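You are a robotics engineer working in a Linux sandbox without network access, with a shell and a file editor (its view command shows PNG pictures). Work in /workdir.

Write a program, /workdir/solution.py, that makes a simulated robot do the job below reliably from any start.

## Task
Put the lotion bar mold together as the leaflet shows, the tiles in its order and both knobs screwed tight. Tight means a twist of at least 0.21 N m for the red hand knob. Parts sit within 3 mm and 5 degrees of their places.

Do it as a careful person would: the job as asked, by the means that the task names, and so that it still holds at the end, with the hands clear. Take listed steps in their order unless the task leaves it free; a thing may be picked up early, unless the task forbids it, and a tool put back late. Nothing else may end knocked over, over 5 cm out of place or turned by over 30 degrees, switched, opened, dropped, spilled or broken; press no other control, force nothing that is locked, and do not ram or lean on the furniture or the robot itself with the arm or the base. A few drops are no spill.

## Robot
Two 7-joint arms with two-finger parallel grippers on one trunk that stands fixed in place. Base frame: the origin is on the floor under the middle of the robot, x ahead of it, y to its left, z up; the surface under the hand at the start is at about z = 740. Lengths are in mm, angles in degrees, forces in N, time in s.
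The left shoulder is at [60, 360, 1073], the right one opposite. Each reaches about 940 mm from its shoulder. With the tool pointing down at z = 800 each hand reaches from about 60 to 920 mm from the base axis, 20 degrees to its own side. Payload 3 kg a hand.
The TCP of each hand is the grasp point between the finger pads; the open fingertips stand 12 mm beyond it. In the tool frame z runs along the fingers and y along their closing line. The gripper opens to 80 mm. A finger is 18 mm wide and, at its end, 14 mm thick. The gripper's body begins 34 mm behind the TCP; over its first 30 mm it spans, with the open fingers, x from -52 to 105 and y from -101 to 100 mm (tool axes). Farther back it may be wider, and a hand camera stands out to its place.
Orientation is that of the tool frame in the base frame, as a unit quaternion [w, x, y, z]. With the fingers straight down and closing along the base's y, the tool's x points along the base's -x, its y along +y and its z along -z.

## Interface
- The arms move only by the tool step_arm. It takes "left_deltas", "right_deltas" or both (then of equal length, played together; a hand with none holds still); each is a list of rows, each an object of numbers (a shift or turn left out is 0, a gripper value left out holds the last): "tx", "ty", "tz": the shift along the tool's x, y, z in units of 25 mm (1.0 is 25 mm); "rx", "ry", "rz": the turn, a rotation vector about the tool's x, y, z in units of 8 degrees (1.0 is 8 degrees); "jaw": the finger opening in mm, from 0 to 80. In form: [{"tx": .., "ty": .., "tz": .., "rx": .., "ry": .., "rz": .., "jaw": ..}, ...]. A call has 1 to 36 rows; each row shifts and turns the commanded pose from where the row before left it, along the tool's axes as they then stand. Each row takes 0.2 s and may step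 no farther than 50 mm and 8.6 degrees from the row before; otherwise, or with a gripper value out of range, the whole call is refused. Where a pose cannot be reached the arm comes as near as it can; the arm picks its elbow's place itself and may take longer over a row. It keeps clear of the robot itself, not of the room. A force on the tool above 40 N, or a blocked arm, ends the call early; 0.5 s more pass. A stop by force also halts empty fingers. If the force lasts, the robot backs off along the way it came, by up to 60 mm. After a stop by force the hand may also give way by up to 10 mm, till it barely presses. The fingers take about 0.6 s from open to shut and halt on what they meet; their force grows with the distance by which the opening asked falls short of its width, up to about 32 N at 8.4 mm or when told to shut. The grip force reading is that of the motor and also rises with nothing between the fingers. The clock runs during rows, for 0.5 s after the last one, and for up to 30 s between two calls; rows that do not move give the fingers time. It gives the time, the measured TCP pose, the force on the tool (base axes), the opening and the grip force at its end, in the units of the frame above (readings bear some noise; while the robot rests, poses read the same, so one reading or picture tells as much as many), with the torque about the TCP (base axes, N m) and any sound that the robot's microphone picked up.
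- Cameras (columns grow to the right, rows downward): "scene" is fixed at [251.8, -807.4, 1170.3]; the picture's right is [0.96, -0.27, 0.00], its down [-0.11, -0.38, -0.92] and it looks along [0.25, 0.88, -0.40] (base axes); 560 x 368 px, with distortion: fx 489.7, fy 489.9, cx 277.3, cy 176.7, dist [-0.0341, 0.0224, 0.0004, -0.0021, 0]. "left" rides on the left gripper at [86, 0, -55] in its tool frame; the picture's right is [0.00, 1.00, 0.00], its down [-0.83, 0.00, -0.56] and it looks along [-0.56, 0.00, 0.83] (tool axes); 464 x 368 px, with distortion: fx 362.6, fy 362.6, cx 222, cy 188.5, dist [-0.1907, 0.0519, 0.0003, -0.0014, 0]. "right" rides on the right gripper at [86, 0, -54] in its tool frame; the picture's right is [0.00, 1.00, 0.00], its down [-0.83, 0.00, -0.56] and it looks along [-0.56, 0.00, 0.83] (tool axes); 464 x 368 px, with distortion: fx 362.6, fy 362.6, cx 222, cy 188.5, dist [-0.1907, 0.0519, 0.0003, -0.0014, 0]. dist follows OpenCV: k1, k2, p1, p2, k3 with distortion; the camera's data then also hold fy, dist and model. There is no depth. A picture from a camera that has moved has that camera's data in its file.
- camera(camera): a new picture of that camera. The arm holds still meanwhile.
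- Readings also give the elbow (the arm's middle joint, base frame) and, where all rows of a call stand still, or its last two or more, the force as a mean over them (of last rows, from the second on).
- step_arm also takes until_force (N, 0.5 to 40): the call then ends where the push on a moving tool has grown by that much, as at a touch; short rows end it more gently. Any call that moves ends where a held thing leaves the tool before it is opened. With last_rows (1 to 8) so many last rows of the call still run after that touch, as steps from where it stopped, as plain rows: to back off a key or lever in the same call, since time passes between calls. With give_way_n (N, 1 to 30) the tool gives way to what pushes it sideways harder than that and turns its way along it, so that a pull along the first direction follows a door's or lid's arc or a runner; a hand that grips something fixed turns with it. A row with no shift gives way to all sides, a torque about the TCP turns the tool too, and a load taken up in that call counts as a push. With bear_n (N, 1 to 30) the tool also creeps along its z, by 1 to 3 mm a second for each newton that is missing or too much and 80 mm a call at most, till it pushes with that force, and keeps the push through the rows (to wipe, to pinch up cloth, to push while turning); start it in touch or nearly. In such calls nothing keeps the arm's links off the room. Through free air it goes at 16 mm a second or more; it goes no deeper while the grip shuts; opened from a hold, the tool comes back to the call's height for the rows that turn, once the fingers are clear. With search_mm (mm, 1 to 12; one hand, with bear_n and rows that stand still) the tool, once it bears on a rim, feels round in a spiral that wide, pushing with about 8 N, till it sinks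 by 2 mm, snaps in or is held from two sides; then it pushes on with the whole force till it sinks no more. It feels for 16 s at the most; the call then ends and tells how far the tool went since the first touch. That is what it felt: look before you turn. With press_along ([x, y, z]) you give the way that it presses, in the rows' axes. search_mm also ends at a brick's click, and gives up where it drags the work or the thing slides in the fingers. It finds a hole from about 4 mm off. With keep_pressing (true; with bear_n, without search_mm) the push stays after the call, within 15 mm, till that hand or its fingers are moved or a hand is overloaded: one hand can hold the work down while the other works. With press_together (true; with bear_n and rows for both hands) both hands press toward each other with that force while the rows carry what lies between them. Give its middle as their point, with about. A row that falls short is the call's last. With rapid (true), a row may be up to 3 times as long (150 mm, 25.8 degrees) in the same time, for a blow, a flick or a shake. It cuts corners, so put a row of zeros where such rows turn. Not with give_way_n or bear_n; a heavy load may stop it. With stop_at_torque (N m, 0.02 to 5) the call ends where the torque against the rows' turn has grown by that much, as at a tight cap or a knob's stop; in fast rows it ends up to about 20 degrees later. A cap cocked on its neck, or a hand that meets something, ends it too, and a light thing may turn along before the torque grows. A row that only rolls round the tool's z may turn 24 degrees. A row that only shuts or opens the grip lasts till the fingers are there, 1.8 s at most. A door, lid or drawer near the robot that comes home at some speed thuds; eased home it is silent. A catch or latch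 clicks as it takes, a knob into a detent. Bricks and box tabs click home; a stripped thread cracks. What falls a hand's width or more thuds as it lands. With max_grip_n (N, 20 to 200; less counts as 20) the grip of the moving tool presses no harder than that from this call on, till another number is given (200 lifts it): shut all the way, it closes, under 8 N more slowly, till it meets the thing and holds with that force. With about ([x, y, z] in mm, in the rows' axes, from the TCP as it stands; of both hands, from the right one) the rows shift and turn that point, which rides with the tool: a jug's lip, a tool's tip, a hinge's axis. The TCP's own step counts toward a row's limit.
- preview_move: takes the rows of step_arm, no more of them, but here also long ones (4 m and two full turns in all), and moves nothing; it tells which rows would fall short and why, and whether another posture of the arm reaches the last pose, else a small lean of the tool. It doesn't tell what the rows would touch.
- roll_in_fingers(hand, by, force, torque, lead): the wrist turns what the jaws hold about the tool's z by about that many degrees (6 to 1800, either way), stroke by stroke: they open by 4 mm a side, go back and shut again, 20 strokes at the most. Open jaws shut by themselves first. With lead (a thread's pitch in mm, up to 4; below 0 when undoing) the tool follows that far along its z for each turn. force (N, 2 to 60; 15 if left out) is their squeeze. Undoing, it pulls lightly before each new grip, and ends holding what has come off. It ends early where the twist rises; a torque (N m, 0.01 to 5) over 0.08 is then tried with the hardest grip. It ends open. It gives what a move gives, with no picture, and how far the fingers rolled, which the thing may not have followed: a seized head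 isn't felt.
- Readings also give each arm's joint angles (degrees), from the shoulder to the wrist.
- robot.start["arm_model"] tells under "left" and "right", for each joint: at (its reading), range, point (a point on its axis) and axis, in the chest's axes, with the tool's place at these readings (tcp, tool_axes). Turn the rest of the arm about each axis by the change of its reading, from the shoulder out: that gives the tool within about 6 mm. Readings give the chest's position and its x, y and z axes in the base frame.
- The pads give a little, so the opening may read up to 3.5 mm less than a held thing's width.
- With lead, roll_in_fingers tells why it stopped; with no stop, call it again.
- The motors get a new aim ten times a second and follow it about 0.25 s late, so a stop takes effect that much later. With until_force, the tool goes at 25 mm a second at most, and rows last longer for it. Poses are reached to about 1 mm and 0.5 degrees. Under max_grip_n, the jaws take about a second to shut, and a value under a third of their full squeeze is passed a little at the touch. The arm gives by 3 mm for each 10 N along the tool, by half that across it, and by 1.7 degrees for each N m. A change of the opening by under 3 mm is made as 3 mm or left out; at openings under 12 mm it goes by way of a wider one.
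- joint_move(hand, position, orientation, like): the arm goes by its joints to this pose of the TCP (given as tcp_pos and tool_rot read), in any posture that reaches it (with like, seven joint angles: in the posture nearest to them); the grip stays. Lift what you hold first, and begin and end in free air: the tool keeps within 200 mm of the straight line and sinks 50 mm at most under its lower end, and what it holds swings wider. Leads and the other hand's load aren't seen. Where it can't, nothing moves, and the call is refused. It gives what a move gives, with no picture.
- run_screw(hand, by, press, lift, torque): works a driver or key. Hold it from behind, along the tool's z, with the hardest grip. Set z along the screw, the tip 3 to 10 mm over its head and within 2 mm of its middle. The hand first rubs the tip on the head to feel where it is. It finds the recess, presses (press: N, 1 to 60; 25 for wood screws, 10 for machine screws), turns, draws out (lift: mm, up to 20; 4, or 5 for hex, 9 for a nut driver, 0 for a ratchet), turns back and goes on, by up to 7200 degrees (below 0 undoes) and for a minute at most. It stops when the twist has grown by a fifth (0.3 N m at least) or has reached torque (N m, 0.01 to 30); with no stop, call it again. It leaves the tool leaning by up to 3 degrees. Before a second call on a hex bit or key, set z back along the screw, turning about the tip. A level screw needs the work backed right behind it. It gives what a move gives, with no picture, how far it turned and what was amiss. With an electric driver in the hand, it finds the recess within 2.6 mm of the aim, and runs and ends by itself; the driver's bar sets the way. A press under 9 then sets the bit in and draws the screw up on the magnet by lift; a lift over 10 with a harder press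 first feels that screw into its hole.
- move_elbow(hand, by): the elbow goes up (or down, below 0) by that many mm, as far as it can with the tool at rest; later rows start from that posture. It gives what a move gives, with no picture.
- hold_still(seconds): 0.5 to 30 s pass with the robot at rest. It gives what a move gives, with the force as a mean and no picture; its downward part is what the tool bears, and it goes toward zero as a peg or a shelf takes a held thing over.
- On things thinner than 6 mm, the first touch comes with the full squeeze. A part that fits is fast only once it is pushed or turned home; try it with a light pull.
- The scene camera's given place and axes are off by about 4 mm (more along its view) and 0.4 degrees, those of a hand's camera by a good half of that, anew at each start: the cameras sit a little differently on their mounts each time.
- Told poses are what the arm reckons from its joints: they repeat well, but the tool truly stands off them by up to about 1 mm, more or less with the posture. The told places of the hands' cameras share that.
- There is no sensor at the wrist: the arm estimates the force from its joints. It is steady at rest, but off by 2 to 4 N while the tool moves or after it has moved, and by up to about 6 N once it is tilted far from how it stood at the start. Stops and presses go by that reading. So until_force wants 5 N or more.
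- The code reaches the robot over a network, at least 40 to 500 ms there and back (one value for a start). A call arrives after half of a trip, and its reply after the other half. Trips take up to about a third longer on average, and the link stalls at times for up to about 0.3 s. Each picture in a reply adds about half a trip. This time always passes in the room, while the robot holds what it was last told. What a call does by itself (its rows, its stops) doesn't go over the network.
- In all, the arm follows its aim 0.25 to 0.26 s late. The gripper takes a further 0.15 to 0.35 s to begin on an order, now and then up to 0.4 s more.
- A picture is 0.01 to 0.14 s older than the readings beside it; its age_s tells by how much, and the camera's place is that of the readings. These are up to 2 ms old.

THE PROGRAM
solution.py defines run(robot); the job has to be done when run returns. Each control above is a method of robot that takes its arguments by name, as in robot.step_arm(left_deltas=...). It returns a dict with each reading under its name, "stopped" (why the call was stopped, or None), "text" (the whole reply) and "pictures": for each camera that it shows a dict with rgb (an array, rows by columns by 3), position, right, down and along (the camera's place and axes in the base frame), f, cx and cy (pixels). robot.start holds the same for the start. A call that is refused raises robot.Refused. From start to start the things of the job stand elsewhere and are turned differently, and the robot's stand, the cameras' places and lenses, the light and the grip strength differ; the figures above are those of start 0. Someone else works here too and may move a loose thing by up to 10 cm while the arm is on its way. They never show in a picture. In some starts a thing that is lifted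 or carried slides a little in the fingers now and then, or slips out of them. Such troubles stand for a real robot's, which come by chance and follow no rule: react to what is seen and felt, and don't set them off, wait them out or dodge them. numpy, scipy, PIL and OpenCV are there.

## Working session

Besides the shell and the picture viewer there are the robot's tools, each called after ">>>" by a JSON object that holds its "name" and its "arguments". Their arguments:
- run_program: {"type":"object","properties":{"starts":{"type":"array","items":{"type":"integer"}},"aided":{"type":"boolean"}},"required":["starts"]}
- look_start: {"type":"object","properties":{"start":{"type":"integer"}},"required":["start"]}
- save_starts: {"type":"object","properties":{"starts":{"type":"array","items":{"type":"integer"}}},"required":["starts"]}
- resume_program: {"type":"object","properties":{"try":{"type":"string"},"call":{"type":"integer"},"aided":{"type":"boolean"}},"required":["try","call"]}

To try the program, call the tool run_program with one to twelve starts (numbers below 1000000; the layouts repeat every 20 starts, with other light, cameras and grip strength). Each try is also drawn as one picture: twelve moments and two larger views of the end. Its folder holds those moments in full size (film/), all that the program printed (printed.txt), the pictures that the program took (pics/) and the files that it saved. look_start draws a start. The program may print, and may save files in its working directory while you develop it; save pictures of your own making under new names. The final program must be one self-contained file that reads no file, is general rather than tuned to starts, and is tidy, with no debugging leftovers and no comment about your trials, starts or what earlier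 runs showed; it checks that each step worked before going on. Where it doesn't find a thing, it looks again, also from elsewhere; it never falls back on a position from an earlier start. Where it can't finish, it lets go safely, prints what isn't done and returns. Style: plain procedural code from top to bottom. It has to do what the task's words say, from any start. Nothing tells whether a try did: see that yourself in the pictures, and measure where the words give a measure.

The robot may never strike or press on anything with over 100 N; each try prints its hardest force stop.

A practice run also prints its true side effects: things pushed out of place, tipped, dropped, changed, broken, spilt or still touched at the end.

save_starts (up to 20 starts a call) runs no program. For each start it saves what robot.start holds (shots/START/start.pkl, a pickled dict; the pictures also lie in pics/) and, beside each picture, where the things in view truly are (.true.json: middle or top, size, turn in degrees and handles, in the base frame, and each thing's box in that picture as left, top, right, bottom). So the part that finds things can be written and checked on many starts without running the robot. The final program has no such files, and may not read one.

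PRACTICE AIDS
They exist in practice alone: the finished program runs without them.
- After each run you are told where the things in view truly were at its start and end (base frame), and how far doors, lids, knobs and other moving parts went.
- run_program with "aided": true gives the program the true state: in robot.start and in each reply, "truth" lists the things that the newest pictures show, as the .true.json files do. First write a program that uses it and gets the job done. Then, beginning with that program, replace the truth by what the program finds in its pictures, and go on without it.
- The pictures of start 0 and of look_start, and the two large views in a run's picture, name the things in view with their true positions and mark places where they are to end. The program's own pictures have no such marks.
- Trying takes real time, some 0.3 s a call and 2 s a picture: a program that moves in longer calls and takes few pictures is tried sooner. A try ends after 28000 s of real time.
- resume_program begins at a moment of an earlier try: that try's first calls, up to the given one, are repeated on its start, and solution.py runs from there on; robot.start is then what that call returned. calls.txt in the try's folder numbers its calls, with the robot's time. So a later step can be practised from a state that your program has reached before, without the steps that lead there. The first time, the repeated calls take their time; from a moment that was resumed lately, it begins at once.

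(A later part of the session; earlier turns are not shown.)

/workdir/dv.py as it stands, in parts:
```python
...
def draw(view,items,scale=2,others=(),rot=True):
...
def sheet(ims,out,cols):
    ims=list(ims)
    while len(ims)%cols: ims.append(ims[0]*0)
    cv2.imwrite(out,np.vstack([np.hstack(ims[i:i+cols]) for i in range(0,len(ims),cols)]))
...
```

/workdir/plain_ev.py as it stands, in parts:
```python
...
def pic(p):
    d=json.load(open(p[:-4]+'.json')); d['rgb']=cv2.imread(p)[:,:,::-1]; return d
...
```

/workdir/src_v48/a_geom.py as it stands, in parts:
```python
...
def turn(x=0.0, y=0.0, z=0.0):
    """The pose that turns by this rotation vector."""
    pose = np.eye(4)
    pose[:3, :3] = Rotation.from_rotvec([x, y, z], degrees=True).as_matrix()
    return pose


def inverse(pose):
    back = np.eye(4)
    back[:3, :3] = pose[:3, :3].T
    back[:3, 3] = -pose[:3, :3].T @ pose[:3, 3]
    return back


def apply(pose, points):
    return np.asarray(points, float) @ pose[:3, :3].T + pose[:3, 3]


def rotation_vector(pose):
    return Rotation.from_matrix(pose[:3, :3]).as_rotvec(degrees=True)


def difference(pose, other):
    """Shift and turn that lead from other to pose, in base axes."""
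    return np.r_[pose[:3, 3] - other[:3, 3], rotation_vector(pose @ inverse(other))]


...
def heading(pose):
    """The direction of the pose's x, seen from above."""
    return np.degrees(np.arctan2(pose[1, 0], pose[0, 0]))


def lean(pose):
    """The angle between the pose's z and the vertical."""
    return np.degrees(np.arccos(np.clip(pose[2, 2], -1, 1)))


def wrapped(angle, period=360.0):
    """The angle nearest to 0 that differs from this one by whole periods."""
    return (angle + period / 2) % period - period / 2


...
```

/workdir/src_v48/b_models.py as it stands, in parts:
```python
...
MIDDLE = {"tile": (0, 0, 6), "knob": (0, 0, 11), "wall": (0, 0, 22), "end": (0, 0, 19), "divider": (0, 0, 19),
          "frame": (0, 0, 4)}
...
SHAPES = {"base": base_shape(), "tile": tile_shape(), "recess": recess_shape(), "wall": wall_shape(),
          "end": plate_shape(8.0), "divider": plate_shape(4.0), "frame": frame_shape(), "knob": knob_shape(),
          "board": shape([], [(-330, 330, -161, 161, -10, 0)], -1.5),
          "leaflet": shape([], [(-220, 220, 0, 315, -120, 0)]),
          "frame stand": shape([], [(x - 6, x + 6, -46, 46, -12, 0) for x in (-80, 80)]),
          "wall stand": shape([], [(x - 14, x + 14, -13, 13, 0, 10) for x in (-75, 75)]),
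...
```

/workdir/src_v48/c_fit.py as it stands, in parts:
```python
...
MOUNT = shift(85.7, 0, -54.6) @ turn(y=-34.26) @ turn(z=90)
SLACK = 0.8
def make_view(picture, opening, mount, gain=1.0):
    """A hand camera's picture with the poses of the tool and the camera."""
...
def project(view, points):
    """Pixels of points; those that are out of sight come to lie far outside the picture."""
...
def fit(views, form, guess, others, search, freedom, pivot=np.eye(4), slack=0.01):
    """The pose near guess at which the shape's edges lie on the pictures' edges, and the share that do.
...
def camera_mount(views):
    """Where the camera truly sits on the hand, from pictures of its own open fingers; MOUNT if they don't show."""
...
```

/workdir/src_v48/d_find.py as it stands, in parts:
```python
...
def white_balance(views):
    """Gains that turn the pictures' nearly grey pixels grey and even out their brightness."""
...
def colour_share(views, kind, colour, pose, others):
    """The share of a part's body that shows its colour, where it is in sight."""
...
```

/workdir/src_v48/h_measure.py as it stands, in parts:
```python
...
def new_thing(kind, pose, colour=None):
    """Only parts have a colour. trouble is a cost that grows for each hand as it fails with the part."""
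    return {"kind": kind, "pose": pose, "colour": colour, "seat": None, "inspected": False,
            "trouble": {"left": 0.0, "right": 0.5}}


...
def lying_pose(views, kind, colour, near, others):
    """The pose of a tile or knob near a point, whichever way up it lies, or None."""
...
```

```bash
cd /workdir && cat plain_ev.py dv.py; cat runs/048_start133/pics/103_left.json; cat res.py; cat build.sh; cat dev_log.py src/dev_log.py 2>/dev/null
```

```text
"""what a plain run did, from the places of its pictures"""
from dv import *
import os
def pic(p):
    d=json.load(open(p[:-4]+'.json')); d['rgb']=cv2.imread(p)[:,:,::-1]; return d
def pics(r): return sorted([p for p in glob.glob(r+'/pics/*.png') if 'scene' not in p and not os.path.basename(p).startswith('000')],key=lambda p:int(os.path.basename(p).split('_')[0]))
if __name__=='__main__':
  for r in sys.argv[1:]:
    P=pics(r); Z=[json.load(open(p[:-4]+'.json'))['position'][2] for p in P]
    hi=[os.path.basename(p)[:-4] for i,p in enumerate(P) if Z[i]>1100 and (i==0 or Z[i-1]<=1100)]
    print(r,len(P),'pictures; surveys at',hi,'rolls',open(r+'/calls.txt').read().count('roll_in'))
import glob,pickle,json,sys,time
for f in sorted(glob.glob('/workdir/src/[a-z]_*.py')): exec(compile(open(f).read(),f,'exec'))
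np.set_printoptions(suppress=True,linewidth=200,precision=2)
def lv(run,n,mount=None):
    r=pickle.load(open(f'{run}/{n}.pkl','rb')); h,p=list(r['pictures'].items())[0]
    return make_view(p,r['read'][h+'_width'] if 'read' in r else 80,MOUNT if mount is None else mount)
def draw(view,items,scale=2,others=(),rot=True):
    im=cv2.resize(view['rgb'].astype(np.uint8)[:,:,::-1],None,fx=scale,fy=scale,interpolation=cv2.INTER_CUBIC)
    for i,(form,pose) in enumerate(items):
        pr=edge_probes(view,form,pose,[o for j,o in enumerate(items) if j!=i]+list(others),3)
        if not len(pr['points']): continue
        off,w=nearest_edges(pr,1.5)
        for p,o,ww in zip(project(view,pr['points']),off,w):
            q=(p+0.5)*scale-0.5
            cv2.circle(im,(int(q[0]*16),int(q[1]*16)),14,(0,255,0) if abs(o)<0.8 and ww>0.2 else (0,0,255),-1,cv2.LINE_AA,4)
    return cv2.rotate(im,cv2.ROTATE_180) if rot else im
def sheet(ims,out,cols):
    ims=list(ims)
    while len(ims)%cols: ims.append(ims[0]*0)
    cv2.imwrite(out,np.vstack([np.hstack(ims[i:i+cols]) for i in range(0,len(ims),cols)]))
def vv(run,n,mount=None):
    r=pickle.load(open(f'{run}/v{n:03d}.pkl','rb'))
    v=make_view(r['picture'],r['opening'],r['mount'] if mount is None else mount,1.0 if r.get('gain') is None else r['gain']); v['hand']=r['hand']; v['truth']=r.get('truth'); v['n']=n
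    return v
def survey_views(run):
    out=[]
    for ns in ((0,1,2,3),(4,5,6,7)):
        raw=[vv(run,n) for n in ns]; m=camera_mount(raw); g=white_balance(raw)
        for n in ns:
            r=pickle.load(open(f'{run}/v{n:03d}.pkl','rb')); v=make_view(r['picture'],r['opening'],m,g); v['gain']=g; out.append(v)
    return out
def truth(s):
    T={}
    for f in glob.glob(f'/workdir/shots/{s%20}/pics/*.true.json'):
        d=json.load(open(f))
        for t in (d if isinstance(d,list) else d['things']):
            if t['centre'] not in [u['centre'] for u in T.get(t['name'],[])]: T.setdefault(t['name'],[]).append(t)
    return T
def srun(s): return f'/workdir/runs/{"008" if s<30 else "009"}_start{s}'
def fits(run):
    f=open(run+'/fits.pkl','rb'); out=[]
    while True:
        try: out.append(pickle.load(f))
        except EOFError: return out
def form_of(k): return SHAPES[k]
def state(run,call): return pickle.load(open(f'{run}/state{call:04d}.pkl','rb'))[1]
{"position": [559.8, 237.9, 962.3], "right": [0.863, -0.5052, -0.0004], "down": [-0.4966, -0.8481, -0.1845], "along": [0.0928, 0.1595, -0.9829], "f": 362.6, "cx": 222.0, "cy": 188.5, "fy": 362.6, "dist": [-0.1907, 0.0519, 0.0003, -0.0014, 0], "model": "radial", "age_s": 0.089}"""res.py MOUNTS RUN:STATECALL[:RESUMECALL] ... [x_extra.py] : dev build that resumes from saved states (chosen by robot time); a later RESUMECALL starts with a survey"""
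import sys,zlib,base64,re,subprocess
cases=[]
for a in sys.argv[2:]:
    if a.endswith('.py'): continue
    r,c,*l=a.split(':'); at=int(l[0]) if l else int(c)
    line=next(x for x in open(f'runs/{r}/calls.txt') if re.match(rf'\s*{at}\b',x))
    t=float(re.search(r'([\d.]+) s',line)[1])
    cases.append((t,at,bool(l),base64.b64encode(zlib.compress(open(f'runs/{r}/state{int(c):04d}.pkl','rb').read())).decode()))
    print(r,at,t)
open('tmp/state.py','w').write(f'_CASES = {cases!r}\n_MOUNTS = {int(sys.argv[1])}\n')
subprocess.run(['./build.sh','dev_log.py','tmp/state.py']+[a for a in sys.argv[2:] if a.endswith('.py')])
#!/bin/bash
# usage: build.sh [extra files]  -> solution.py
cd /workdir; cat src/[a-z]_*.py "$@" > solution.py
# ---- development hooks
import pickle as _pk, time as _time, base64 as _b64, zlib as _zl
np.set_printoptions(suppress=True, linewidth=220, precision=2)
_LOG = open("log.txt", "w")
_N = {"view": 0, "call": 0, "t": 0}
def log(*a):
    print(f"[{_N['call']} {_N['t']:.0f}s]", *a, file=_LOG, flush=True)
class _Spy:
    def __init__(self, robot): self._r = robot; self.start = robot.start; self.Refused = robot.Refused
    def __getattr__(self, name):
        f = getattr(self._r, name)
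        def g(**k):
            _N["call"] += 1
            try: r = f(**k)
            except self._r.Refused as e:
                log("EVENT REFUSED", name, str(e)[:200].replace(" ", "_")); raise
            _N["t"] = r.get("time_s", _N["t"]); _N["last"] = r
            if name == "camera":
                _N["pic"] = r["pictures"]
                if "truth" in r: _N["truth"] = r["truth"]
            else:
                rest = " / ".join(l for l in r["text"].splitlines() if not l.startswith(("left_", "right_", "chest", "time_s", "stopped", "left joints", "right joints", "stops so far")))
                st = (r["stopped"] or "")
                if name not in ("step_arm", "joint_move") or rest or (st and "by as much as was asked" not in st):
                    log("  REPLY", name, {a: b for a, b in k.items() if "deltas" not in a}, st[:300], "|", rest)
            return r
        return g
def _short(x):
    if isinstance(x, np.ndarray) and x.shape == (4, 4): return f"<{x[:3,3].round(1)} h{heading(x):.1f} l{lean(x):.1f}>"
    if isinstance(x, dict) and "hand" in x and "aim" in x: return x["hand"]
    if isinstance(x, dict) and "kind" in x: return f"{x['colour']} {x['kind']} {_short(x['pose'])}"
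    if isinstance(x, dict) and "grip" in x: return f"PLAN {_short(x['part'])} {x['arm']['hand']} cost {x.get('cost', 0):.1f} grip {_short(x['grip'])} w{x['width']} tilt {None if 'attitude' not in x else round(lean(x['attitude']))} seat {_short(x.get('seat'))}"
    if isinstance(x, dict) and "way" in x: return f"DRAG {_short(x['part'])} {x['arm']['hand']} {_short(x['tool'])} {x['way']}"
    if isinstance(x, dict): return ""
    if isinstance(x, list) and len(x) > 4: return ""
    if isinstance(x, (list, tuple)): return "[" + " ".join(_short(y) for y in x[:6] if not isinstance(y, tuple)) + "]"
    if isinstance(x, float): return f"{x:.2f}"
    return str(x)
def _wrap(name, args=True):
    f = globals()[name]
    def g(*a, **k):
        t = _time.process_time(); r = f(*a, **k)
        log(name.upper(), *([_short(x) for x in a] if args else []), "->", _short(r), f"({_time.process_time() - t:.1f}s)")
        return r
    globals()[name] = g
for _n in ("choose", "pick", "insert", "sits", "push_home", "measure_mold", "inspect", "free_spot", "line_up", "misfit", "turn_knob", "search_for", "set_down", "see_home", "press", "drag_plan", "hand_over", "found_in_seat", "find_mold", "find_fallen", "fallen_pose"):
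    if _n in globals(): _wrap(_n, _n not in ("choose", "pick", "insert", "hand_over"))
_move, _look, _new_arm = move, look, new_arm
def new_arm(robot, hand): return {"robot": _Spy(robot)} if "_CASES" in globals() else _new_arm(_Spy(robot), hand)
def move(arm, *path, **k):
    goal = path[-1] if path else arm["aim"]
    ok = _move(arm, *path, **k)
    log(" move", arm["hand"][0], goal[:3, 3].round(1), "miss", difference(arm["pose"], goal), "F", arm["force"], "w", arm["opening"], "elb", np.round(_N["last"][arm["hand"] + "_elbow"]), "q", np.round(_N["last"][arm["hand"] + "_joint angles"]).astype(int), k, "" if ok else "NOT")
    return ok
def look(arm):
    v = _look(arm)
    v["n"] = _N["view"]; _N["view"] += 1
    _pk.dump({"picture": _N["pic"][arm["hand"]], "opening": arm["opening"], "mount": arm["mount"], "hand": arm["hand"], "truth": _N.get("truth"), "gain": arm.get("gain")}, open(f"v{v['n']:03d}.pkl", "wb"))
    log(" look", v["n"])
    return v
_swing = swing
def swing(arm, goal):
    _swing(arm, goal)
    log(" swing", arm["hand"][0], raised(goal, HIGH)[:3, 3].round(1), "miss", difference(arm["pose"], raised(goal, HIGH)), "q", np.round(arm["joints"]).astype(int))
_bear_down = bear_down
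def bear_down(arm, **k):
    a = arm["pose"]; _bear_down(arm, **k); log("EVENT", ("search" if k else "bear") + "(" + ",".join(f"{x:.0f}" for x in difference(arm["pose"], a)[:3]) + ")")
_measure_load = measure_load
def measure_load(arm, views):
    a = arm["held"]; r = _measure_load(arm, views); d = difference(arm["held"], a)
    if not r or length(d[:3]) > 2 or length(d[3:]) > 2: log("EVENT", f"slid({d[0]:.0f},{d[2]:.0f},{d[4]:.0f})" if r else "load-unseen")
    return r
_fit = fit
def _kind(form): return next((a for a, b in SHAPES.items() if b is form), "mold")
def fit(views, form, guess, others, search, freedom, pivot=np.eye(4), slack=0.01):
    k = dict(search=search, freedom=freedom, pivot=pivot, slack=slack)
    r = _fit(views, form, guess, others, **k)
    if all("n" in v for v in views):
        l = inverse(guess) @ r[0]
        log("   fit", _kind(form), [v["n"] for v in views], np.r_[l[:3, 3], rotation_vector(l)], round(r[1], 2))
        _pk.dump(([v["n"] for v in views], _kind(form), guess, r, [(_kind(f), p) for f, p in others], k), _FITLOG); _FITLOG.flush()
    return r
_FITLOG = open("fits.pkl", "wb")
_find_loose = find_loose
def find_loose(job, views):
    r = _find_loose(job, views)
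    log("FOUND", "; ".join(f"{t['colour']} {t['kind']} {t['pose'][:3,3].round().astype(int)}" for t in job["things"] if t["colour"] and t["seat"] is None))
    return r
_mount = install
def install(job, kind, colour, *a):
    state = dict(job, arms=[{k: v for k, v in arm.items() if k != "robot"} for arm in job["arms"]])
    _pk.dump((_N["call"], state), open(f"state{_N['call']:04d}.pkl", "wb"))
    log("MOUNT", kind, colour)
    return _mount(job, kind, colour, *a)
_choose = choose
def choose(job, parts, seat):
    state = dict(job, arms=[{k: v for k, v in arm.items() if k != "robot"} for arm in job["arms"]])
    _pk.dump((_N["call"], state), open(f"state{_N['call']:04d}.pkl", "wb"))
    return _choose(job, parts, seat)
_tighten = tighten
def tighten(job):
    state = dict(job, arms=[{k: v for k, v in arm.items() if k != "robot"} for arm in job["arms"]])
    _pk.dump((_N["call"], state), open(f"state{_N['call']:04d}.pkl", "wb"))
    log("MOUNT tighten")
    return _tighten(job)
_prepare, _steps = prepare, leaflet_steps
def prepare(job):
    if "_CASES" not in globals(): return _prepare(job)
    start = job["arms"][0]["robot"].start
    _, at, later, blob = min(_CASES, key=lambda case: abs(case[0] - start["time_s"]))
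    _, old = _pk.loads(_zl.decompress(_b64.b64decode(blob)))
    _N["call"] = at
    for arm, new in zip(old["arms"], job["arms"]): arm["robot"] = new["robot"]
    job.update(old)
    if later:
        for arm in job["arms"]:
            take_reading(arm, start); arm["aim"], arm["load"] = arm["pose"], None
        survey(job)
    return True
def leaflet_steps(job):
    todo = _steps(job)
    if "_CASES" not in globals(): return todo
    count = len(seated(job)) - 1 + _MOUNTS
    if count < len(todo): globals()["tighten"] = lambda job: True
    return todo[:count]
```

```bash
cd /workdir && cat src/c_fit.py && sed -n 1,143p src/d_find.py && sed -n 1,66p src/g_grip.py && sed -n 158,220p src/g_grip.py && sed -n 100,118p src/b_models.py && sed -n 188,220p src/b_models.py
```

```text
# ---------------------------------------------------------------- pictures and edge fitting

# a hand camera's pose in the tool frame, and how far its told place is likely to be off
MOUNT = shift(85.7, 0, -54.6) @ turn(y=-34.26) @ turn(z=90)
SLACK = 0.8


def make_view(picture, opening, mount, gain=1.0):
    """A hand camera's picture with the poses of the tool and the camera."""
    told = np.eye(4)
    told[:3, :3] = Rotation.from_matrix(np.c_[picture["right"], picture["down"], picture["along"]]).as_matrix()
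    told[:3, 3] = picture["position"]
    tool = told @ inverse(MOUNT)
    rgb = np.asarray(picture["rgb"], np.float32)
    smooth = cv2.GaussianBlur(rgb, (0, 0), 0.7)
    hsv = cv2.cvtColor(smooth * np.float32(gain) / 255, cv2.COLOR_RGB2HSV)
    return {"picture": picture, "rgb": rgb, "smooth": smooth, "hsv": hsv, "tool": tool, "camera": tool @ mount,
            "opening": opening, "focal": np.array([picture["f"], picture["fy"]]),
            "centre": np.array([picture["cx"], picture["cy"]]), "dist": np.array(picture["dist"], float)}


def project(view, points):
    """Pixels of points; those that are out of sight come to lie far outside the picture."""
    local = apply(inverse(view["camera"]), points)
    depth = np.maximum(local[..., 2], 1e-3)
    x, y = np.clip(local[..., 0] / depth, -1.5, 1.5), np.clip(local[..., 1] / depth, -1.5, 1.5)
    k1, k2, p1, p2, k3 = view["dist"]
    r2 = x * x + y * y
    radial = 1 + r2 * (k1 + r2 * (k2 + r2 * k3))
    bent = np.stack([x * radial + 2 * p1 * x * y + p2 * (r2 + 2 * x * x),
                     y * radial + p1 * (r2 + 2 * y * y) + 2 * p2 * x * y], -1)
    bent[local[..., 2] < 5] = 9
    return bent * view["focal"] + view["centre"]


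def on_level(view, pixels, z):
    """Where the sight lines of pixels meet the level z."""
    matrix = np.array([[view["focal"][0], 0, view["centre"][0]], [0, view["focal"][1], view["centre"][1]], [0, 0, 1]])
    plain = cv2.undistortPoints(np.asarray(pixels, float).reshape(-1, 1, 2), matrix, view["dist"]).reshape(-1, 2)
    rays = np.c_[plain, np.ones(len(plain))] @ view["camera"][:3, :3].T
    eye = view["camera"][:3, 3]
    return eye + rays * ((z - eye[2]) / rays[:, 2:])


def in_picture(view, pixels, margin):
    height, width = view["rgb"].shape[:2]
    return ((pixels >= margin) & (pixels <= [width - 1 - margin, height - 1 - margin])).all(-1)


def sample(image, pixels):
    """The image's values at an array of rows by columns of pixels."""
    pixels = pixels.astype(np.float32)
    return cv2.remap(image, pixels[..., 0], pixels[..., 1], cv2.INTER_LINEAR, borderMode=cv2.BORDER_REPLICATE)


def hidden(view, points, form, pose, grow):
    """Which points the shape at this pose hides from the camera."""
    back = inverse(pose)
    start = apply(back, points)
    way = apply(back, view["camera"][:3, 3]) - start
    way[np.abs(way) < 1e-9] = 1e-9
    covered = np.zeros(len(start), bool)
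    for box in form["boxes"]:
        a, b = (box[:, 0] - grow - start) / way, (box[:, 1] + grow - start) / way
        enter, leave = np.minimum(a, b).max(1), np.maximum(a, b).min(1)
        covered |= (enter < leave) & (leave > 0) & (enter < 1)
    return covered


def in_sight(view, points, others, margin=3):
    """Which points lie in the picture, clear of the fingers and of the other (shape, pose) pairs."""
    clear = in_picture(view, project(view, points), margin)
    for form, pose in [(finger_shape(view["opening"]), view["tool"]), *others]:
        clear[clear] = ~hidden(view, points[clear], form, pose, form["margin"])
    return clear


def edge_probes(view, form, pose, others, reach):
    """Edge points in sight, how the pixel across the edge changes with them, and the contrast across."""
    points = apply(pose, form["points"])
    keep = in_sight(view, points, others, 4)
    keep[keep] = ~hidden(view, points[keep], form, pose, -0.05)
    sight = apply(inverse(pose), view["camera"][:3, 3]) - form["points"]
    keep &= ((form["facing"] * sight).sum(1) >= 0) & ((form["also"] * sight).sum(1) >= 0)
    points, along = points[keep], form["along"][keep] @ pose[:3, :3].T
    pixels = project(view, points)
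    slope = np.stack([(project(view, points + 0.1 * axis) - pixels) / 0.1 for axis in np.eye(3)], -1)
    tangent = np.einsum("nij,nj->ni", slope, along)
    size = np.linalg.norm(tangent, axis=1)
    tangent /= np.maximum(size, 1e-9)[:, None]
    normal = tangent[:, ::-1] * [1, -1]
    offsets = np.arange(-reach - 0.5, reach + 0.6, 0.5)
    probes = {"points": points, "slope": np.einsum("ni,nij->nj", normal, slope), "offsets": offsets[1:-1],
              "contrast": np.zeros((len(points), len(offsets) - 2))}
    if len(points):
        across = pixels[:, None] + offsets[:, None] * normal[:, None]
        colours = sum(sample(view["smooth"], across + t * tangent[:, None]) for t in (-1.2, 0, 1.2)) / 3
        change = colours[:, 2:] - colours[:, :-2]
        grey = change.mean(-1)
        tint = np.linalg.norm(change - grey[..., None], axis=-1)
        probes["contrast"] = np.hypot(grey, 1.5 * tint) / (colours[:, 1:-1].mean(-1) + 40)
        probes["contrast"] *= (size > 0.25 * np.linalg.norm(slope[:, 0], axis=1))[:, None]
    return probes


def nearest_edges(probes, spread):
    """For each probe the offset in pixels of the edge that it sees best, and a weight."""
    contrast, offsets = probes["contrast"], probes["offsets"]
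    middle = contrast[:, 1:-1]
    peak = (middle >= contrast[:, :-2]) & (middle > contrast[:, 2:]) & (middle > 0.015)
    score = peak * np.sqrt(middle) * np.exp(-0.5 * (offsets[1:-1] / spread) ** 2)
    best, rows = score.argmax(1), np.arange(len(contrast))
    before, at, after = contrast[rows, best], contrast[rows, best + 1], contrast[rows, best + 2]
    fine = np.clip(0.5 * (before - after) / np.minimum(before - 2 * at + after, -1e-9), -1, 1)
    return offsets[best + 1] + 0.5 * fine, peak[rows, best] * at ** 2 / (at ** 2 + 0.04 ** 2)


def pose_slopes(probes, frame):
    """Pixels across each edge for a mm of shift along, and a degree of turn about, the frame's axes."""
    turning = np.radians(np.cross(probes["points"] - frame[:3, 3], probes["slope"]))
    return np.c_[probes["slope"] @ frame[:3, :3], turning @ frame[:3, :3]]


def best_step(views, form, pose, frame, others, search):
    """The step, of those up to search along the frame's axes, that lays most edges on edges."""
    slopes = np.abs(np.vstack([pose_slopes(edge_probes(view, form, pose, others, 1), frame) for view in views]))
    if len(slopes) < 10:
        return np.zeros(6)
    sway = np.percentile(slopes, 95, axis=0) * search
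    counts = np.ceil(sway / 1.5)
    while np.prod(2 * counts + 1) > 12000:
        counts[counts.argmax()] -= 1
    steps = np.array(list(itertools.product(*[np.linspace(-s, s, 2 * int(n) + 1) * (n > 0)
                                               for s, n in zip(search, counts)])))
    coarseness = max(1.0, (sway / np.maximum(counts, 1)).max())
    reach = int(min(60, (slopes @ search).max())) + 2
    score = np.zeros(len(steps))
    for view in views:
        probes = edge_probes(view, form, pose, others, reach)
        value = ndimage.gaussian_filter1d(probes["contrast"] / (probes["contrast"] + 0.08), coarseness, axis=1)
        for row, slope in zip(value, pose_slopes(probes, frame)):
            score += np.interp(steps @ slope, probes["offsets"], row)
    return steps[score.argmax()]


def stepped(pose, step):
    return pose @ shift(*step[:3]) @ turn(*step[3:])


def fit(views, form, guess, others, search, freedom, pivot=np.eye(4), slack=0.01):
    """The pose near guess at which the shape's edges lie on the pictures' edges, and the share that do.

    search and freedom are three shifts and three turns along the axes of pivot, a pose on the
    shape: how far to look, and how far the pose is likely to be from the guess. slack is how far
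    each camera is likely to be from its told place; the pose is the one that the last view shows.
    """
    frame, back, drifts = guess @ pivot, inverse(pivot), np.zeros((len(views), 3))
    stiffness = 1 / np.r_[freedom, [slack] * drifts.size] ** 2
    if search is not None:
        frame = stepped(frame, best_step(views, form, guess, frame, others, np.array(search, float)))
    for spread in (3.0, 2.2, 1.6, 1.2, 1.0, 1.0):
        local = inverse(guess @ pivot) @ frame
        matrix, pull = np.diag(stiffness), -stiffness * np.r_[local[:3, 3], rotation_vector(local), drifts.ravel()]
        hits = []
        for view, drift, own in zip(views, drifts, np.eye(len(views))):
            probes = edge_probes(view, form, shift(*drift) @ frame @ back, others, int(2 * spread) + 1)
            offset, weight = nearest_edges(probes, spread)
            hits += list((np.abs(offset) < 1.0) & (weight > 0.3))
            weight = 0.1 * weight / (1 + (2 * offset / spread) ** 2) ** 2
            slopes = np.c_[pose_slopes(probes, shift(*drift) @ frame), np.kron(own, probes["slope"])]
            matrix = matrix + slopes.T @ (slopes * weight[:, None])
            pull = pull + slopes.T @ (weight * offset)
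        if len(hits) < 12:
            return guess, 0.0
        step = np.linalg.solve(matrix, pull)
        frame, drifts = stepped(frame, step[:6]), drifts + step[6:].reshape(-1, 3)
    return shift(*drifts[-1]) @ frame @ back, float(np.mean(hits))


def camera_mount(views):
    """Where the camera truly sits on the hand, from pictures of its own open fingers; MOUNT if they don't show."""
    alone = [dict(view, tool=shift(z=-1000), camera=MOUNT) for view in views]
    seen, share = fit(alone, finger_marks(views[0]["opening"]), np.eye(4), (), search=(8, 8, 8, 0, 0, 0),
                      freedom=(9, 9, 9, 0.33, 0.33, 0.33))
    return inverse(seen) @ MOUNT if share > 0.5 else MOUNT


# ---------------------------------------------------------------- finding things by their colours

TABLE = 740.0
BOARD_TOP = TABLE + 10.5
# the part of the table that the arms can reach, as a grid of cells
CELL = 2.0
FIELD = np.stack(np.meshgrid(np.arange(260, 940, CELL), np.arange(-540, 720, CELL), indexing="ij"), -1)

# hue, its tolerance, least and most saturation
COLOURS = {"yellow": (51, 14, 0.45, 1), "orange": (20, 8, 0.53, 1), "pink": (330, 19, 0.17, 0.55),
           "purple": (266, 24, 0.22, 1), "green": (131, 28, 0.22, 1), "red": (1, 11, 0.3, 1),
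           "teal": (184, 16, 0.25, 1), "blue": (212, 11, 0.22, 0.7), "wood": (31, 10, 0.18, 0.6),
           "pale": (0, 180, 0, 0.21), "dark": (0, 180, 0, 0.25)}
TILE_COLOURS = ("yellow", "orange", "pink", "purple", "green")
# the row of tiles in the leaflet's picture
ROW_LEVEL, ROW_PITCH = TABLE + 42, 25.0
# how high over the board a part's origin lies in stock, its outline from above, and the level at which that shows
RESTS = {"frame": (11.7, (296, 78), 18), "wall": (0, (236, 8), 44), "end": (0, (92, 8), 38),
         "divider": (0, (92, 4), 38), "tile": (-5, (54, 34), 7), "knob": (-5, (26, 26), 10)}
# the ways in which the small parts may lie
LIES = {"tile": [turn(x=a) @ turn(z=b) for a in (0, 18, 42, 90) for b in (0, 90)],
        "knob": [turn(x=a) @ turn(z=b) for a in (0, 52, 90, 180) for b in (0, 30)]}


def white_balance(views):
    """Gains that turn the pictures' nearly grey pixels grey and even out their brightness."""
    pixels = np.vstack([view["smooth"][::4, ::4].reshape(-1, 3) for view in views])
    brightness = np.median(pixels.max(1)) / 150
    pixels = pixels[(pixels.min(1) > 60) & (pixels.max(1) < 245)]
    gain = np.ones(3)
    for limit in (0.2, 0.12, 0.08):
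        balanced = pixels * gain
        grey = pixels[np.ptp(balanced, axis=1) < limit * balanced.max(1)]
        if len(grey) > 100:
            gain = np.median(grey.mean(1, keepdims=True) / grey, axis=0)
    return gain / brightness


def colour_map(view, colour):
    """How well each pixel goes with a colour, from 0 to 1."""
    hue, saturation, value = np.moveaxis(view["hsv"], -1, 0)
    middle, tolerance, least, most = COLOURS[colour]
    inside = (np.abs(wrapped(hue - middle)) <= tolerance) & (saturation >= least) & (saturation <= most)
    return np.float32(inside * {"pale": value, "dark": np.clip(2.8 - 5 * value, 0, 1)}.get(colour, 1))


def overhead(views, colour, z, others, pictures=None):
    """A map of the field at the level z: how well each cell goes with a colour, or what these pictures show there."""
    points = np.dstack([FIELD, np.full(FIELD.shape[:2], z)])
    total, weight = np.zeros((2, *FIELD.shape[:2]), np.float32)
    for view, picture in zip(views, pictures or [colour_map(view, colour) for view in views]):
        eye = view["camera"][:3, 3]
        below = eye + (points[::3, ::3] - eye) * (eye[2] - TABLE) / (eye[2] - z)
        seen = in_sight(view, below.reshape(-1, 3), others).reshape(below.shape[:2])
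        seen = ndimage.binary_erosion(seen).repeat(3, 0).repeat(3, 1)[:len(points), :points.shape[1]]
        nearness = seen * (300 / np.linalg.norm(points - eye, axis=-1)) ** 4
        total += nearness * sample(picture, project(view, points))
        weight += nearness
    return total / np.maximum(weight, 1e-6)


def rectangles(picture, size, window, count):
    """The best places (score, x, y, yaw) of a rectangle, less its window, that stands out in a map."""
    inner, hole = (tuple(int(side / CELL) // 2 * 2 + 1 for side in sides) for sides in (size, window))
    outer = (inner[0] + 6, inner[1] + 6)
    rows, columns = np.nonzero(picture > 0.1)
    if not len(rows):
        return []
    middle = np.array([rows.min() + rows.max(), columns.min() + columns.max()]) / 2
    half = int(np.hypot(np.ptp(rows), np.ptp(columns)) / 2) + 8
    reach, places = np.array(outer) * 2 // 3, []
    for yaw in np.arange(0, 180, np.clip(400 / size[0], 2, 10)):
        axes = turn(z=yaw)[:2, :2]
        warp = np.c_[axes, middle - axes @ [half, half]]
        turned = cv2.warpAffine(picture, warp[::-1], (2 * half, 2 * half),
                                flags=cv2.INTER_LINEAR | cv2.WARP_INVERSE_MAP)
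        whole, face, gap = (cv2.boxFilter(turned, -1, sides, normalize=False) for sides in (outer, inner, hole))
        area = float(np.prod(inner) - np.prod(hole))
        score = (face - gap) / area - (whole - face + gap) / float(np.prod(outer) - area)
        for _ in range(count):
            _, best, _, peak = cv2.minMaxLoc(score)
            places.append((best, *(FIELD[0, 0] + CELL * (warp @ (*peak, 1))), yaw))
            cv2.rectangle(score, peak - reach, peak + reach, 0, -1)
    kept = []
    for place in sorted(places, reverse=True):
        offsets = [turn(z=-other[3])[:2, :2] @ np.subtract(place[1:3], other[1:3]) for other in kept]
        if place[0] > 0.08 and all((np.abs(offset) > np.add(size, 16) / 2).any() for offset in offsets):
            kept.append(place)
    return kept[:count]


def colour_share(views, kind, colour, pose, others):
    """The share of a part's body that shows its colour, where it is in sight."""
    points = apply(pose, INSIDE[kind][::1 + len(INSIDE[kind]) // 400])
    shown = [sample(colour_map(view, colour), project(view, points)[None])[0][in_sight(view, points, others)] > 0
             for view in views]
    shown = np.concatenate(shown)
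    return shown.mean() if len(shown) > 10 else 0.0


def find_board(views):
    """The pose of the blue board that the kit stands on, or None."""
    blue = ndimage.binary_opening(overhead(views, "blue", BOARD_TOP, ()) > 0.5, iterations=2)
    labels, count = ndimage.label(ndimage.binary_dilation(blue, iterations=8))
    if count == 0:
        return None
    largest = labels == 1 + np.bincount(labels.ravel())[1:].argmax()
    (x, y), (first, second), yaw = cv2.minAreaRect(np.float32(FIELD[blue & largest]))
    return flat_pose(x, y, BOARD_TOP, yaw + 90 * (second > first))


def read_leaflet(views):
    """The leaflet's pose, and the tiles' colours from left to right in its picture from above."""
    for view in views:
        spots = []
        for colour in TILE_COLOURS:
            _, _, stats, centres = cv2.connectedComponentsWithStats(np.uint8(colour_map(view, colour)))
            large = 1 + np.argsort(-stats[1:, cv2.CC_STAT_AREA])[:5]
            spots.append([(*on_level(view, centres[i], ROW_LEVEL)[0], colour) for i in large
                          if stats[i, cv2.CC_STAT_AREA] > 60 and in_picture(view, centres[i], 22)])
        for row in itertools.product(*spots):
            row = sorted(row, key=lambda spot: -spot[1])
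            places = np.array([spot[:3] for spot in row])
            step = (places[4] - places[0]) / 4
            if abs(length(step) - ROW_PITCH) < 3 and np.abs(np.diff(places, axis=0) - step).max() < 4:
                pose = flat_pose(*places.mean(0), np.degrees(np.arctan2(step[1], step[0])))
                return pose @ turn(x=60) @ shift(-102, -49, 0), [spot[3] for spot in row]
    return None, None


def find_parts(views, kind, colour, count, others):
    """The poses of up to count parts of a kind that lie as in stock, the likeliest first."""
    (height, size, level), found = RESTS[kind], []
    picture = overhead(views, colour, BOARD_TOP + level, others)
    for score, x, y, yaw in rectangles(picture, size, WINDOW if kind == "frame" else (0, 0), count + 3):
        pose, share = fit(views, SHAPES[kind], flat_pose(x, y, BOARD_TOP + height, yaw), others,
                          search=(6, 6, 12, 0, 0, 0), freedom=(5, 5, 5, 1, 1, 3))
        likely = score > 0.55 or (score > 0.35 and share > 0.55) if kind in LIES else share > 0.48
        if likely and colour_share(views, kind, colour, pose, others) > 0.6:
            found.append((score * share, pose))
    return [pose for _, pose in sorted(found, key=lambda pair: -pair[0])[:count]]


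# ---------------------------------------------------------------- choosing a grip
# A grip is the tool's pose in the part's frame.

# the middle of a pair of faces with y across them, their distance, and half their sides
PINCHES = {"tile": [(shift(z=6) @ turn(z=90), 54, (17, 6)), (shift(z=6), 34, (27, 6))],
           "wall": [(shift(z=22), 8, (118, 22))], "end": [(shift(z=19), 8, (46, 19))],
           "divider": [(shift(z=19), 4, (46, 19))], "frame": [(shift(0, y, 4), 12, (100, 4)) for y in (-33, 33)],
           "knob": [(shift(z=12) @ turn(z=a), 32, (8, 5)) for a in range(0, 180, 30)]}
# along the tool's x, the best first: the camera has to see a tile's far edge and the end of the frame's window
OFFSETS = {"tile": (-2, 2, -6, 6, -10, 12, -16), "wall": (0,), "end": (0, -16, 16), "divider": (0, -8, 8),
           "frame": (36,), "knob": (0, -4, 4)}
PAD = np.array([(x, 0, z) for x in np.linspace(-8, 8, 5) for z in np.arange(-7.75, FINGERTIP, 0.5)])
TIP = np.array([(x, 0, FINGERTIP) for x in (-9, 9)])
# how much wider than a part the fingers stand before they grip it and after they let it go
PICK_GAP, RELEASE_GAP = 8.5, 6.0
HAND_OVER = (480, 0, TABLE + 260)


def grips(part):
    """Grips that the part offers as it lies, each with its cost, the cheapest first."""
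    kind, found = part["kind"], []
    ground = bottom(kind, part["pose"])
    for (pinch, width, half), flip, angle in itertools.product(PINCHES[kind], (0, 180), np.arange(0, 360, 7.5)):
        square = turn(z=flip) @ turn(y=angle) @ DOWN
        tool = part["pose"] @ pinch @ square
        tilt = 180 - lean(tool)
        if abs(tool[2, 1]) > 0.5 or tilt > 58:
            continue
        for offset, back in itertools.product(OFFSETS[kind], np.arange(-3.75, half[1] + 16, 1.5)):
            local = square @ shift(offset, 0, -back)
            grip = pinch @ local
            touching = (np.abs(apply(local, PAD)[:, ::2]) < half).all(1)
            cover = touching.mean() * 360 / (4 * min(half[0], 9) * min(half[1], 10))
            if cover > 0.3 and apply(part["pose"] @ grip, TIP)[:, 2].min() > ground + 1:
                cost = 9 * (1 - cover) + abs(offset - OFFSETS[kind][0]) / 8 + tilt / 10 - back / 20
                found.append({"cost": cost, "grip": grip, "width": width})
    return sorted(found, key=lambda one: one["cost"])


def crowding(tool, opening, others):
    """A cost for the hand's nearness to other things: infinite where it would touch."""
    space = room(apply(shift(z=2) @ tool, hand_points(min(opening, OPEN))), others)
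    return np.inf if space < 0.8 else max(0.0, 4 - space) ** 2 / 2


def seat_plan(job, part, seat, limit):
    """The cheapest way, under limit, to take the part to its seat in one grip."""
    others, best = obstacles(job["things"], part), {"cost": limit}
    seats = [seat @ turn(z=a) for a in range(0, 360, 30 if part["kind"] == "knob" else 180)]
    for one in grips(part):
        if one["cost"] >= best["cost"]:
            break
        if lean(one["grip"]) < (160 if part["kind"] == "knob" else 145):
            continue
        start, near = part["pose"] @ one["grip"], None
        for arm, turned in itertools.product(job["arms"], seats):
            end = job["base"]["pose"] @ turned @ one["grip"]
            cost = one["cost"] + effort(arm["hand"], start) + effort(arm["hand"], end) + part["trouble"][arm["hand"]]
            if cost < best["cost"] and near is None:
                near = crowding(start, one["width"] + PICK_GAP, others)
            if cost < best["cost"] and cost + near < best["cost"]:
                cost += near + crowding(end, one["width"] + RELEASE_GAP, others)
                if cost < best["cost"]:
                    best = dict(one, cost=cost, arm=arm, part=part, seat=turned)
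    return best if "arm" in best else None

    return best


def laid_down(kind, grip, attitude, level):
    """The tool's pose over the origin, turned by attitude from straight down, when its load touches the level."""
    return shift(z=level - bottom(kind, attitude @ DOWN @ inverse(grip))) @ attitude @ DOWN


def regrip_plan(job, part):
    """The cheapest way to set the part down on a free spot, upright or at least a quarter turn nearer to it."""
    kind, others, best = part["kind"], obstacles(job["things"], part), {"cost": np.inf}
    wanted = 90 if lean(part["pose"]) > 135 else 0
    for one in grips(part):
        if one["cost"] >= best["cost"]:
            break
        start, points = part["pose"] @ one["grip"], hand_points(one["width"])
        cost, arm = min(((effort(arm["hand"], start) + part["trouble"][arm["hand"]], arm) for arm in job["arms"]),
                        key=lambda pair: pair[0])
        ends = []
        for tilt in np.arange(-40, 61, 2.5):
            tool = laid_down(kind, one["grip"], turn(y=tilt), 0)
            if (points @ tool[2, :3]).min() + tool[2, 3] > 2:
                ends.append(((lean(tool @ inverse(one["grip"])) - wanted) ** 2 / (10 if wanted else 20), tilt))
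        short, tilt = min(ends, default=(np.inf, 0))
        cost += one["cost"] + short
        if cost < best["cost"]:
            cost += crowding(start, one["width"] + PICK_GAP, others)
        if cost < best["cost"]:
            best = dict(one, cost=cost, arm=arm, part=part, seat=None, attitude=turn(y=tilt))
    return best if "arm" in best else None


def free_spot(job, arm, attitude):
    """The tool's pose at which the load rests on the board with room around both; a plate, within both hands' reach."""
    part, grip = arm["load"], inverse(arm["held"])
    hands = SIDE if part["kind"] in PLATES else [arm["hand"]]
    others = obstacles(job["things"], part, job["board"])
    tool = laid_down(part["kind"], grip, attitude, BOARD_TOP)
    x, y = (tool @ arm["held"])[:2, 3]
    halo, spots = skin((-40, 40, -40, 40, BOARD_TOP + 3, BOARD_TOP + 3), 8), []
    for u, v in itertools.product(range(-280, 281, 20), range(-110, 111, 20)):
        place = shift(*apply(job["board"]["pose"], (u, v, 0))[:2])
        cost = (30 - room(apply(place, halo), others, 0)) / 3 + length(place[:2, 3] - part["pose"][:2, 3]) / 150
        for yaw in range(0, 360, 30):
            goal = place @ turn(z=yaw) @ shift(-x, -y) @ tool
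            spots.append((cost + sum(effort(hand, goal) for hand in hands), goal))
    points = np.vstack([hand_points(min(arm["opening"] + 25, OPEN)), apply(arm["held"], INSIDE[part["kind"]])])
    spots = [goal for cost, goal in sorted(spots, key=lambda spot: spot[0]) if cost < np.inf]
    return next((goal for goal in spots if room(apply(goal, points), others) > 9), spots[0])


def vacant_stand(job, part):
    """The nearest stand for a part of this kind that no other part is in or on, or None."""
    rest = [thing for thing in job["things"] if thing["colour"] and thing is not part]
    stands = [thing for thing in job["things"] if thing["kind"] == part["kind"] + " stand"
              and all(apart(thing["pose"], other["pose"]) > 40 for other in rest)]
    return min(stands, key=lambda stand: apart(stand["pose"], part["pose"]), default=None)


    return shape(edges, boxes)


def tile_shape():
    """A tile's edges are rounded, so they count only where they make its outline."""
    half, middle, edges = np.array([27, 17, TILE_THICK / 2]) - 0.2, np.array([0, 0, TILE_THICK / 2]), []
    for (first, second, along), a, b in itertools.product(itertools.permutations(np.eye(3)), (-1, 1), (-1, 1)):
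        centre = middle + half * (a * first + b * second)
        edges.append(line(centre - half * along, centre + half * along, 2.0, a * first, -b * second))
    return shape(edges, [np.c_[middle - half, middle + half].ravel()])


def recess_shape():
    """The rim of the recess in a tile's underside."""
    return shape([line((-18.4, y, 0), (18.4, y, 0), 1.5, (0, 0, -1)) for y in (-7.4, 7.4)]
                 + [line((x, -7.4, 0), (x, 7.4, 0), 0.7, (0, 0, -1)) for x in (-18.4, 18.4)], [])


def wall_shape():
                  for side in (-1, 1) for (y0, z0), (y1, z1) in marks], [])


SHAPES = {"base": base_shape(), "tile": tile_shape(), "recess": recess_shape(), "wall": wall_shape(),
          "end": plate_shape(8.0), "divider": plate_shape(4.0), "frame": frame_shape(), "knob": knob_shape(),
          "board": shape([], [(-330, 330, -161, 161, -10, 0)], -1.5),
          "leaflet": shape([], [(-220, 220, 0, 315, -120, 0)]),
          "frame stand": shape([], [(x - 6, x + 6, -46, 46, -12, 0) for x in (-80, 80)]),
          "wall stand": shape([], [(x - 14, x + 14, -13, 13, 0, 10) for x in (-75, 75)]),
          "end stand": shape([], [(-22, 22, -13, 13, 0, 10)]),
          "divider stand": shape([], [(-22, 22, -11, 11, 0, 10)])}
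INSIDE = {kind: lattice(form["boxes"], 1.5) for kind, form in SHAPES.items()}


def bottom(kind, pose):
    """The level of a part's lowest point."""
    return apply(pose, SHAPES[kind]["points"])[:, 2].min()


def rolled(kind, pose, angle):
    """A part's pose, turned about its length."""
    return pose @ shift(*MIDDLE[kind]) @ turn(x=angle) @ inverse(shift(*MIDDLE[kind]))


def obstacles(things, *but):
    """The things, but for some, as (shape, pose) pairs."""
    return [(SHAPES[thing["kind"]], thing["pose"]) for thing in things if not any(thing is one for one in but)]
```

```bash
cd /workdir && cat > t_133.py <<'EOF'
from plain_ev import *
r='runs/048_start133/pics/'
P=lambda n: pic(f'{r}{n:03d}_left.png')
raw=[make_view(P(n),79.9,MOUNT) for n in (6,9,13,17,20)]
m,g=camera_mount(raw),white_balance(raw)
V=lambda n: make_view(P(n),79.9,m,g)
ims=[]
for a,b,c in ((98,100,103),(105,107,110),(112,114,117),(119,121,124)):
    pose=lying_pose([V(a),V(b)],'tile','yellow',np.array([552,225,777.]),[])
    part=new_thing('tile',pose,'yellow'); job={'things':[part]}
    print('pose',apply(pose,MIDDLE['tile']),lean(pose),heading(pose),pose[2,:3])
    v=V(c); reach=5
    tilt = 2 if abs(wrapped(lean(part["pose"]), 90)) > 2 else 0.15
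    level = turn(*rotation_vector(inverse(part["pose"]))) @ turn(z=heading(part["pose"]))
    p2,share=fit([v],SHAPES['tile'],pose,[],search=(reach,reach,3.5,0,0,reach/2),freedom=(reach,reach,3.5,tilt,tilt,reach),pivot=level,slack=SLACK)
    print('  share',share,'colour',colour_share([v],'tile','yellow',p2,[]),'diff',difference(p2,pose),'at guess',colour_share([v],'tile','yellow',pose,[]))
    print('  tool',v['tool'][:3,3],lean(v['tool']))
    px=project(v,apply(pose,MIDDLE['tile'])[None])[0].astype(int)
    for p in (pose,p2):
        im=draw(v,[(SHAPES['tile'],p)],4,rot=False); ims.append(im[max(0,4*px[1]-160):max(0,4*px[1]-160)+320,4*px[0]-230:4*px[0]+230])
    print('  hsv',v['hsv'][px[1],px[0]])
sheet(ims,'tmp/a.png',4)
EOF
python t_133.py
```

```text
pose [551.74 224.47 778.42] 90.27398051911182 -84.96069212826436 [ 1.  0. -0.]
  share 0.44680851063829785 colour 1.0 diff [ 0.14 -0.22  0.71  0.01 -0.    0.61] at guess 1.0
  tool [548.56 218.78 863.13] 135.10728274734643
  hsv [43.38  0.69  0.54]
pose [551.54 224.21 778.54] 90.31608666469386 -82.48984787139607 [ 1.    0.   -0.01]
  share 0.43617021276595747 colour 1.0 diff [ 0.41 -0.04  0.65  0.01 -0.    0.27] at guess 1.0
  tool [549.38 218.24 871.54] 134.5971667939597
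  hsv [43.42  0.69  0.54]
pose [551.63 224.36 778.28] 90.30689660846963 -82.86639685603815 [ 1.    0.   -0.01]
  share 0.44680851063829785 colour 1.0 diff [-0.   -0.14  0.81  0.01 -0.    0.57] at guess 1.0
  tool [548.71 219.29 870.76] 134.6513327121292
  hsv [42.69  0.68  0.57]
pose [551.59 224.33 778.13] 90.2898716200272 -80.18481730046312 [ 1.    0.   -0.01]
  share 0.44680851063829785 colour 1.0 diff [ 0.29 -0.31  0.71  0.   -0.    0.22] at guess 1.0
  tool [549.36 219.04 861.93] 134.82191040835198
  hsv [43.37  0.68  0.55]
```

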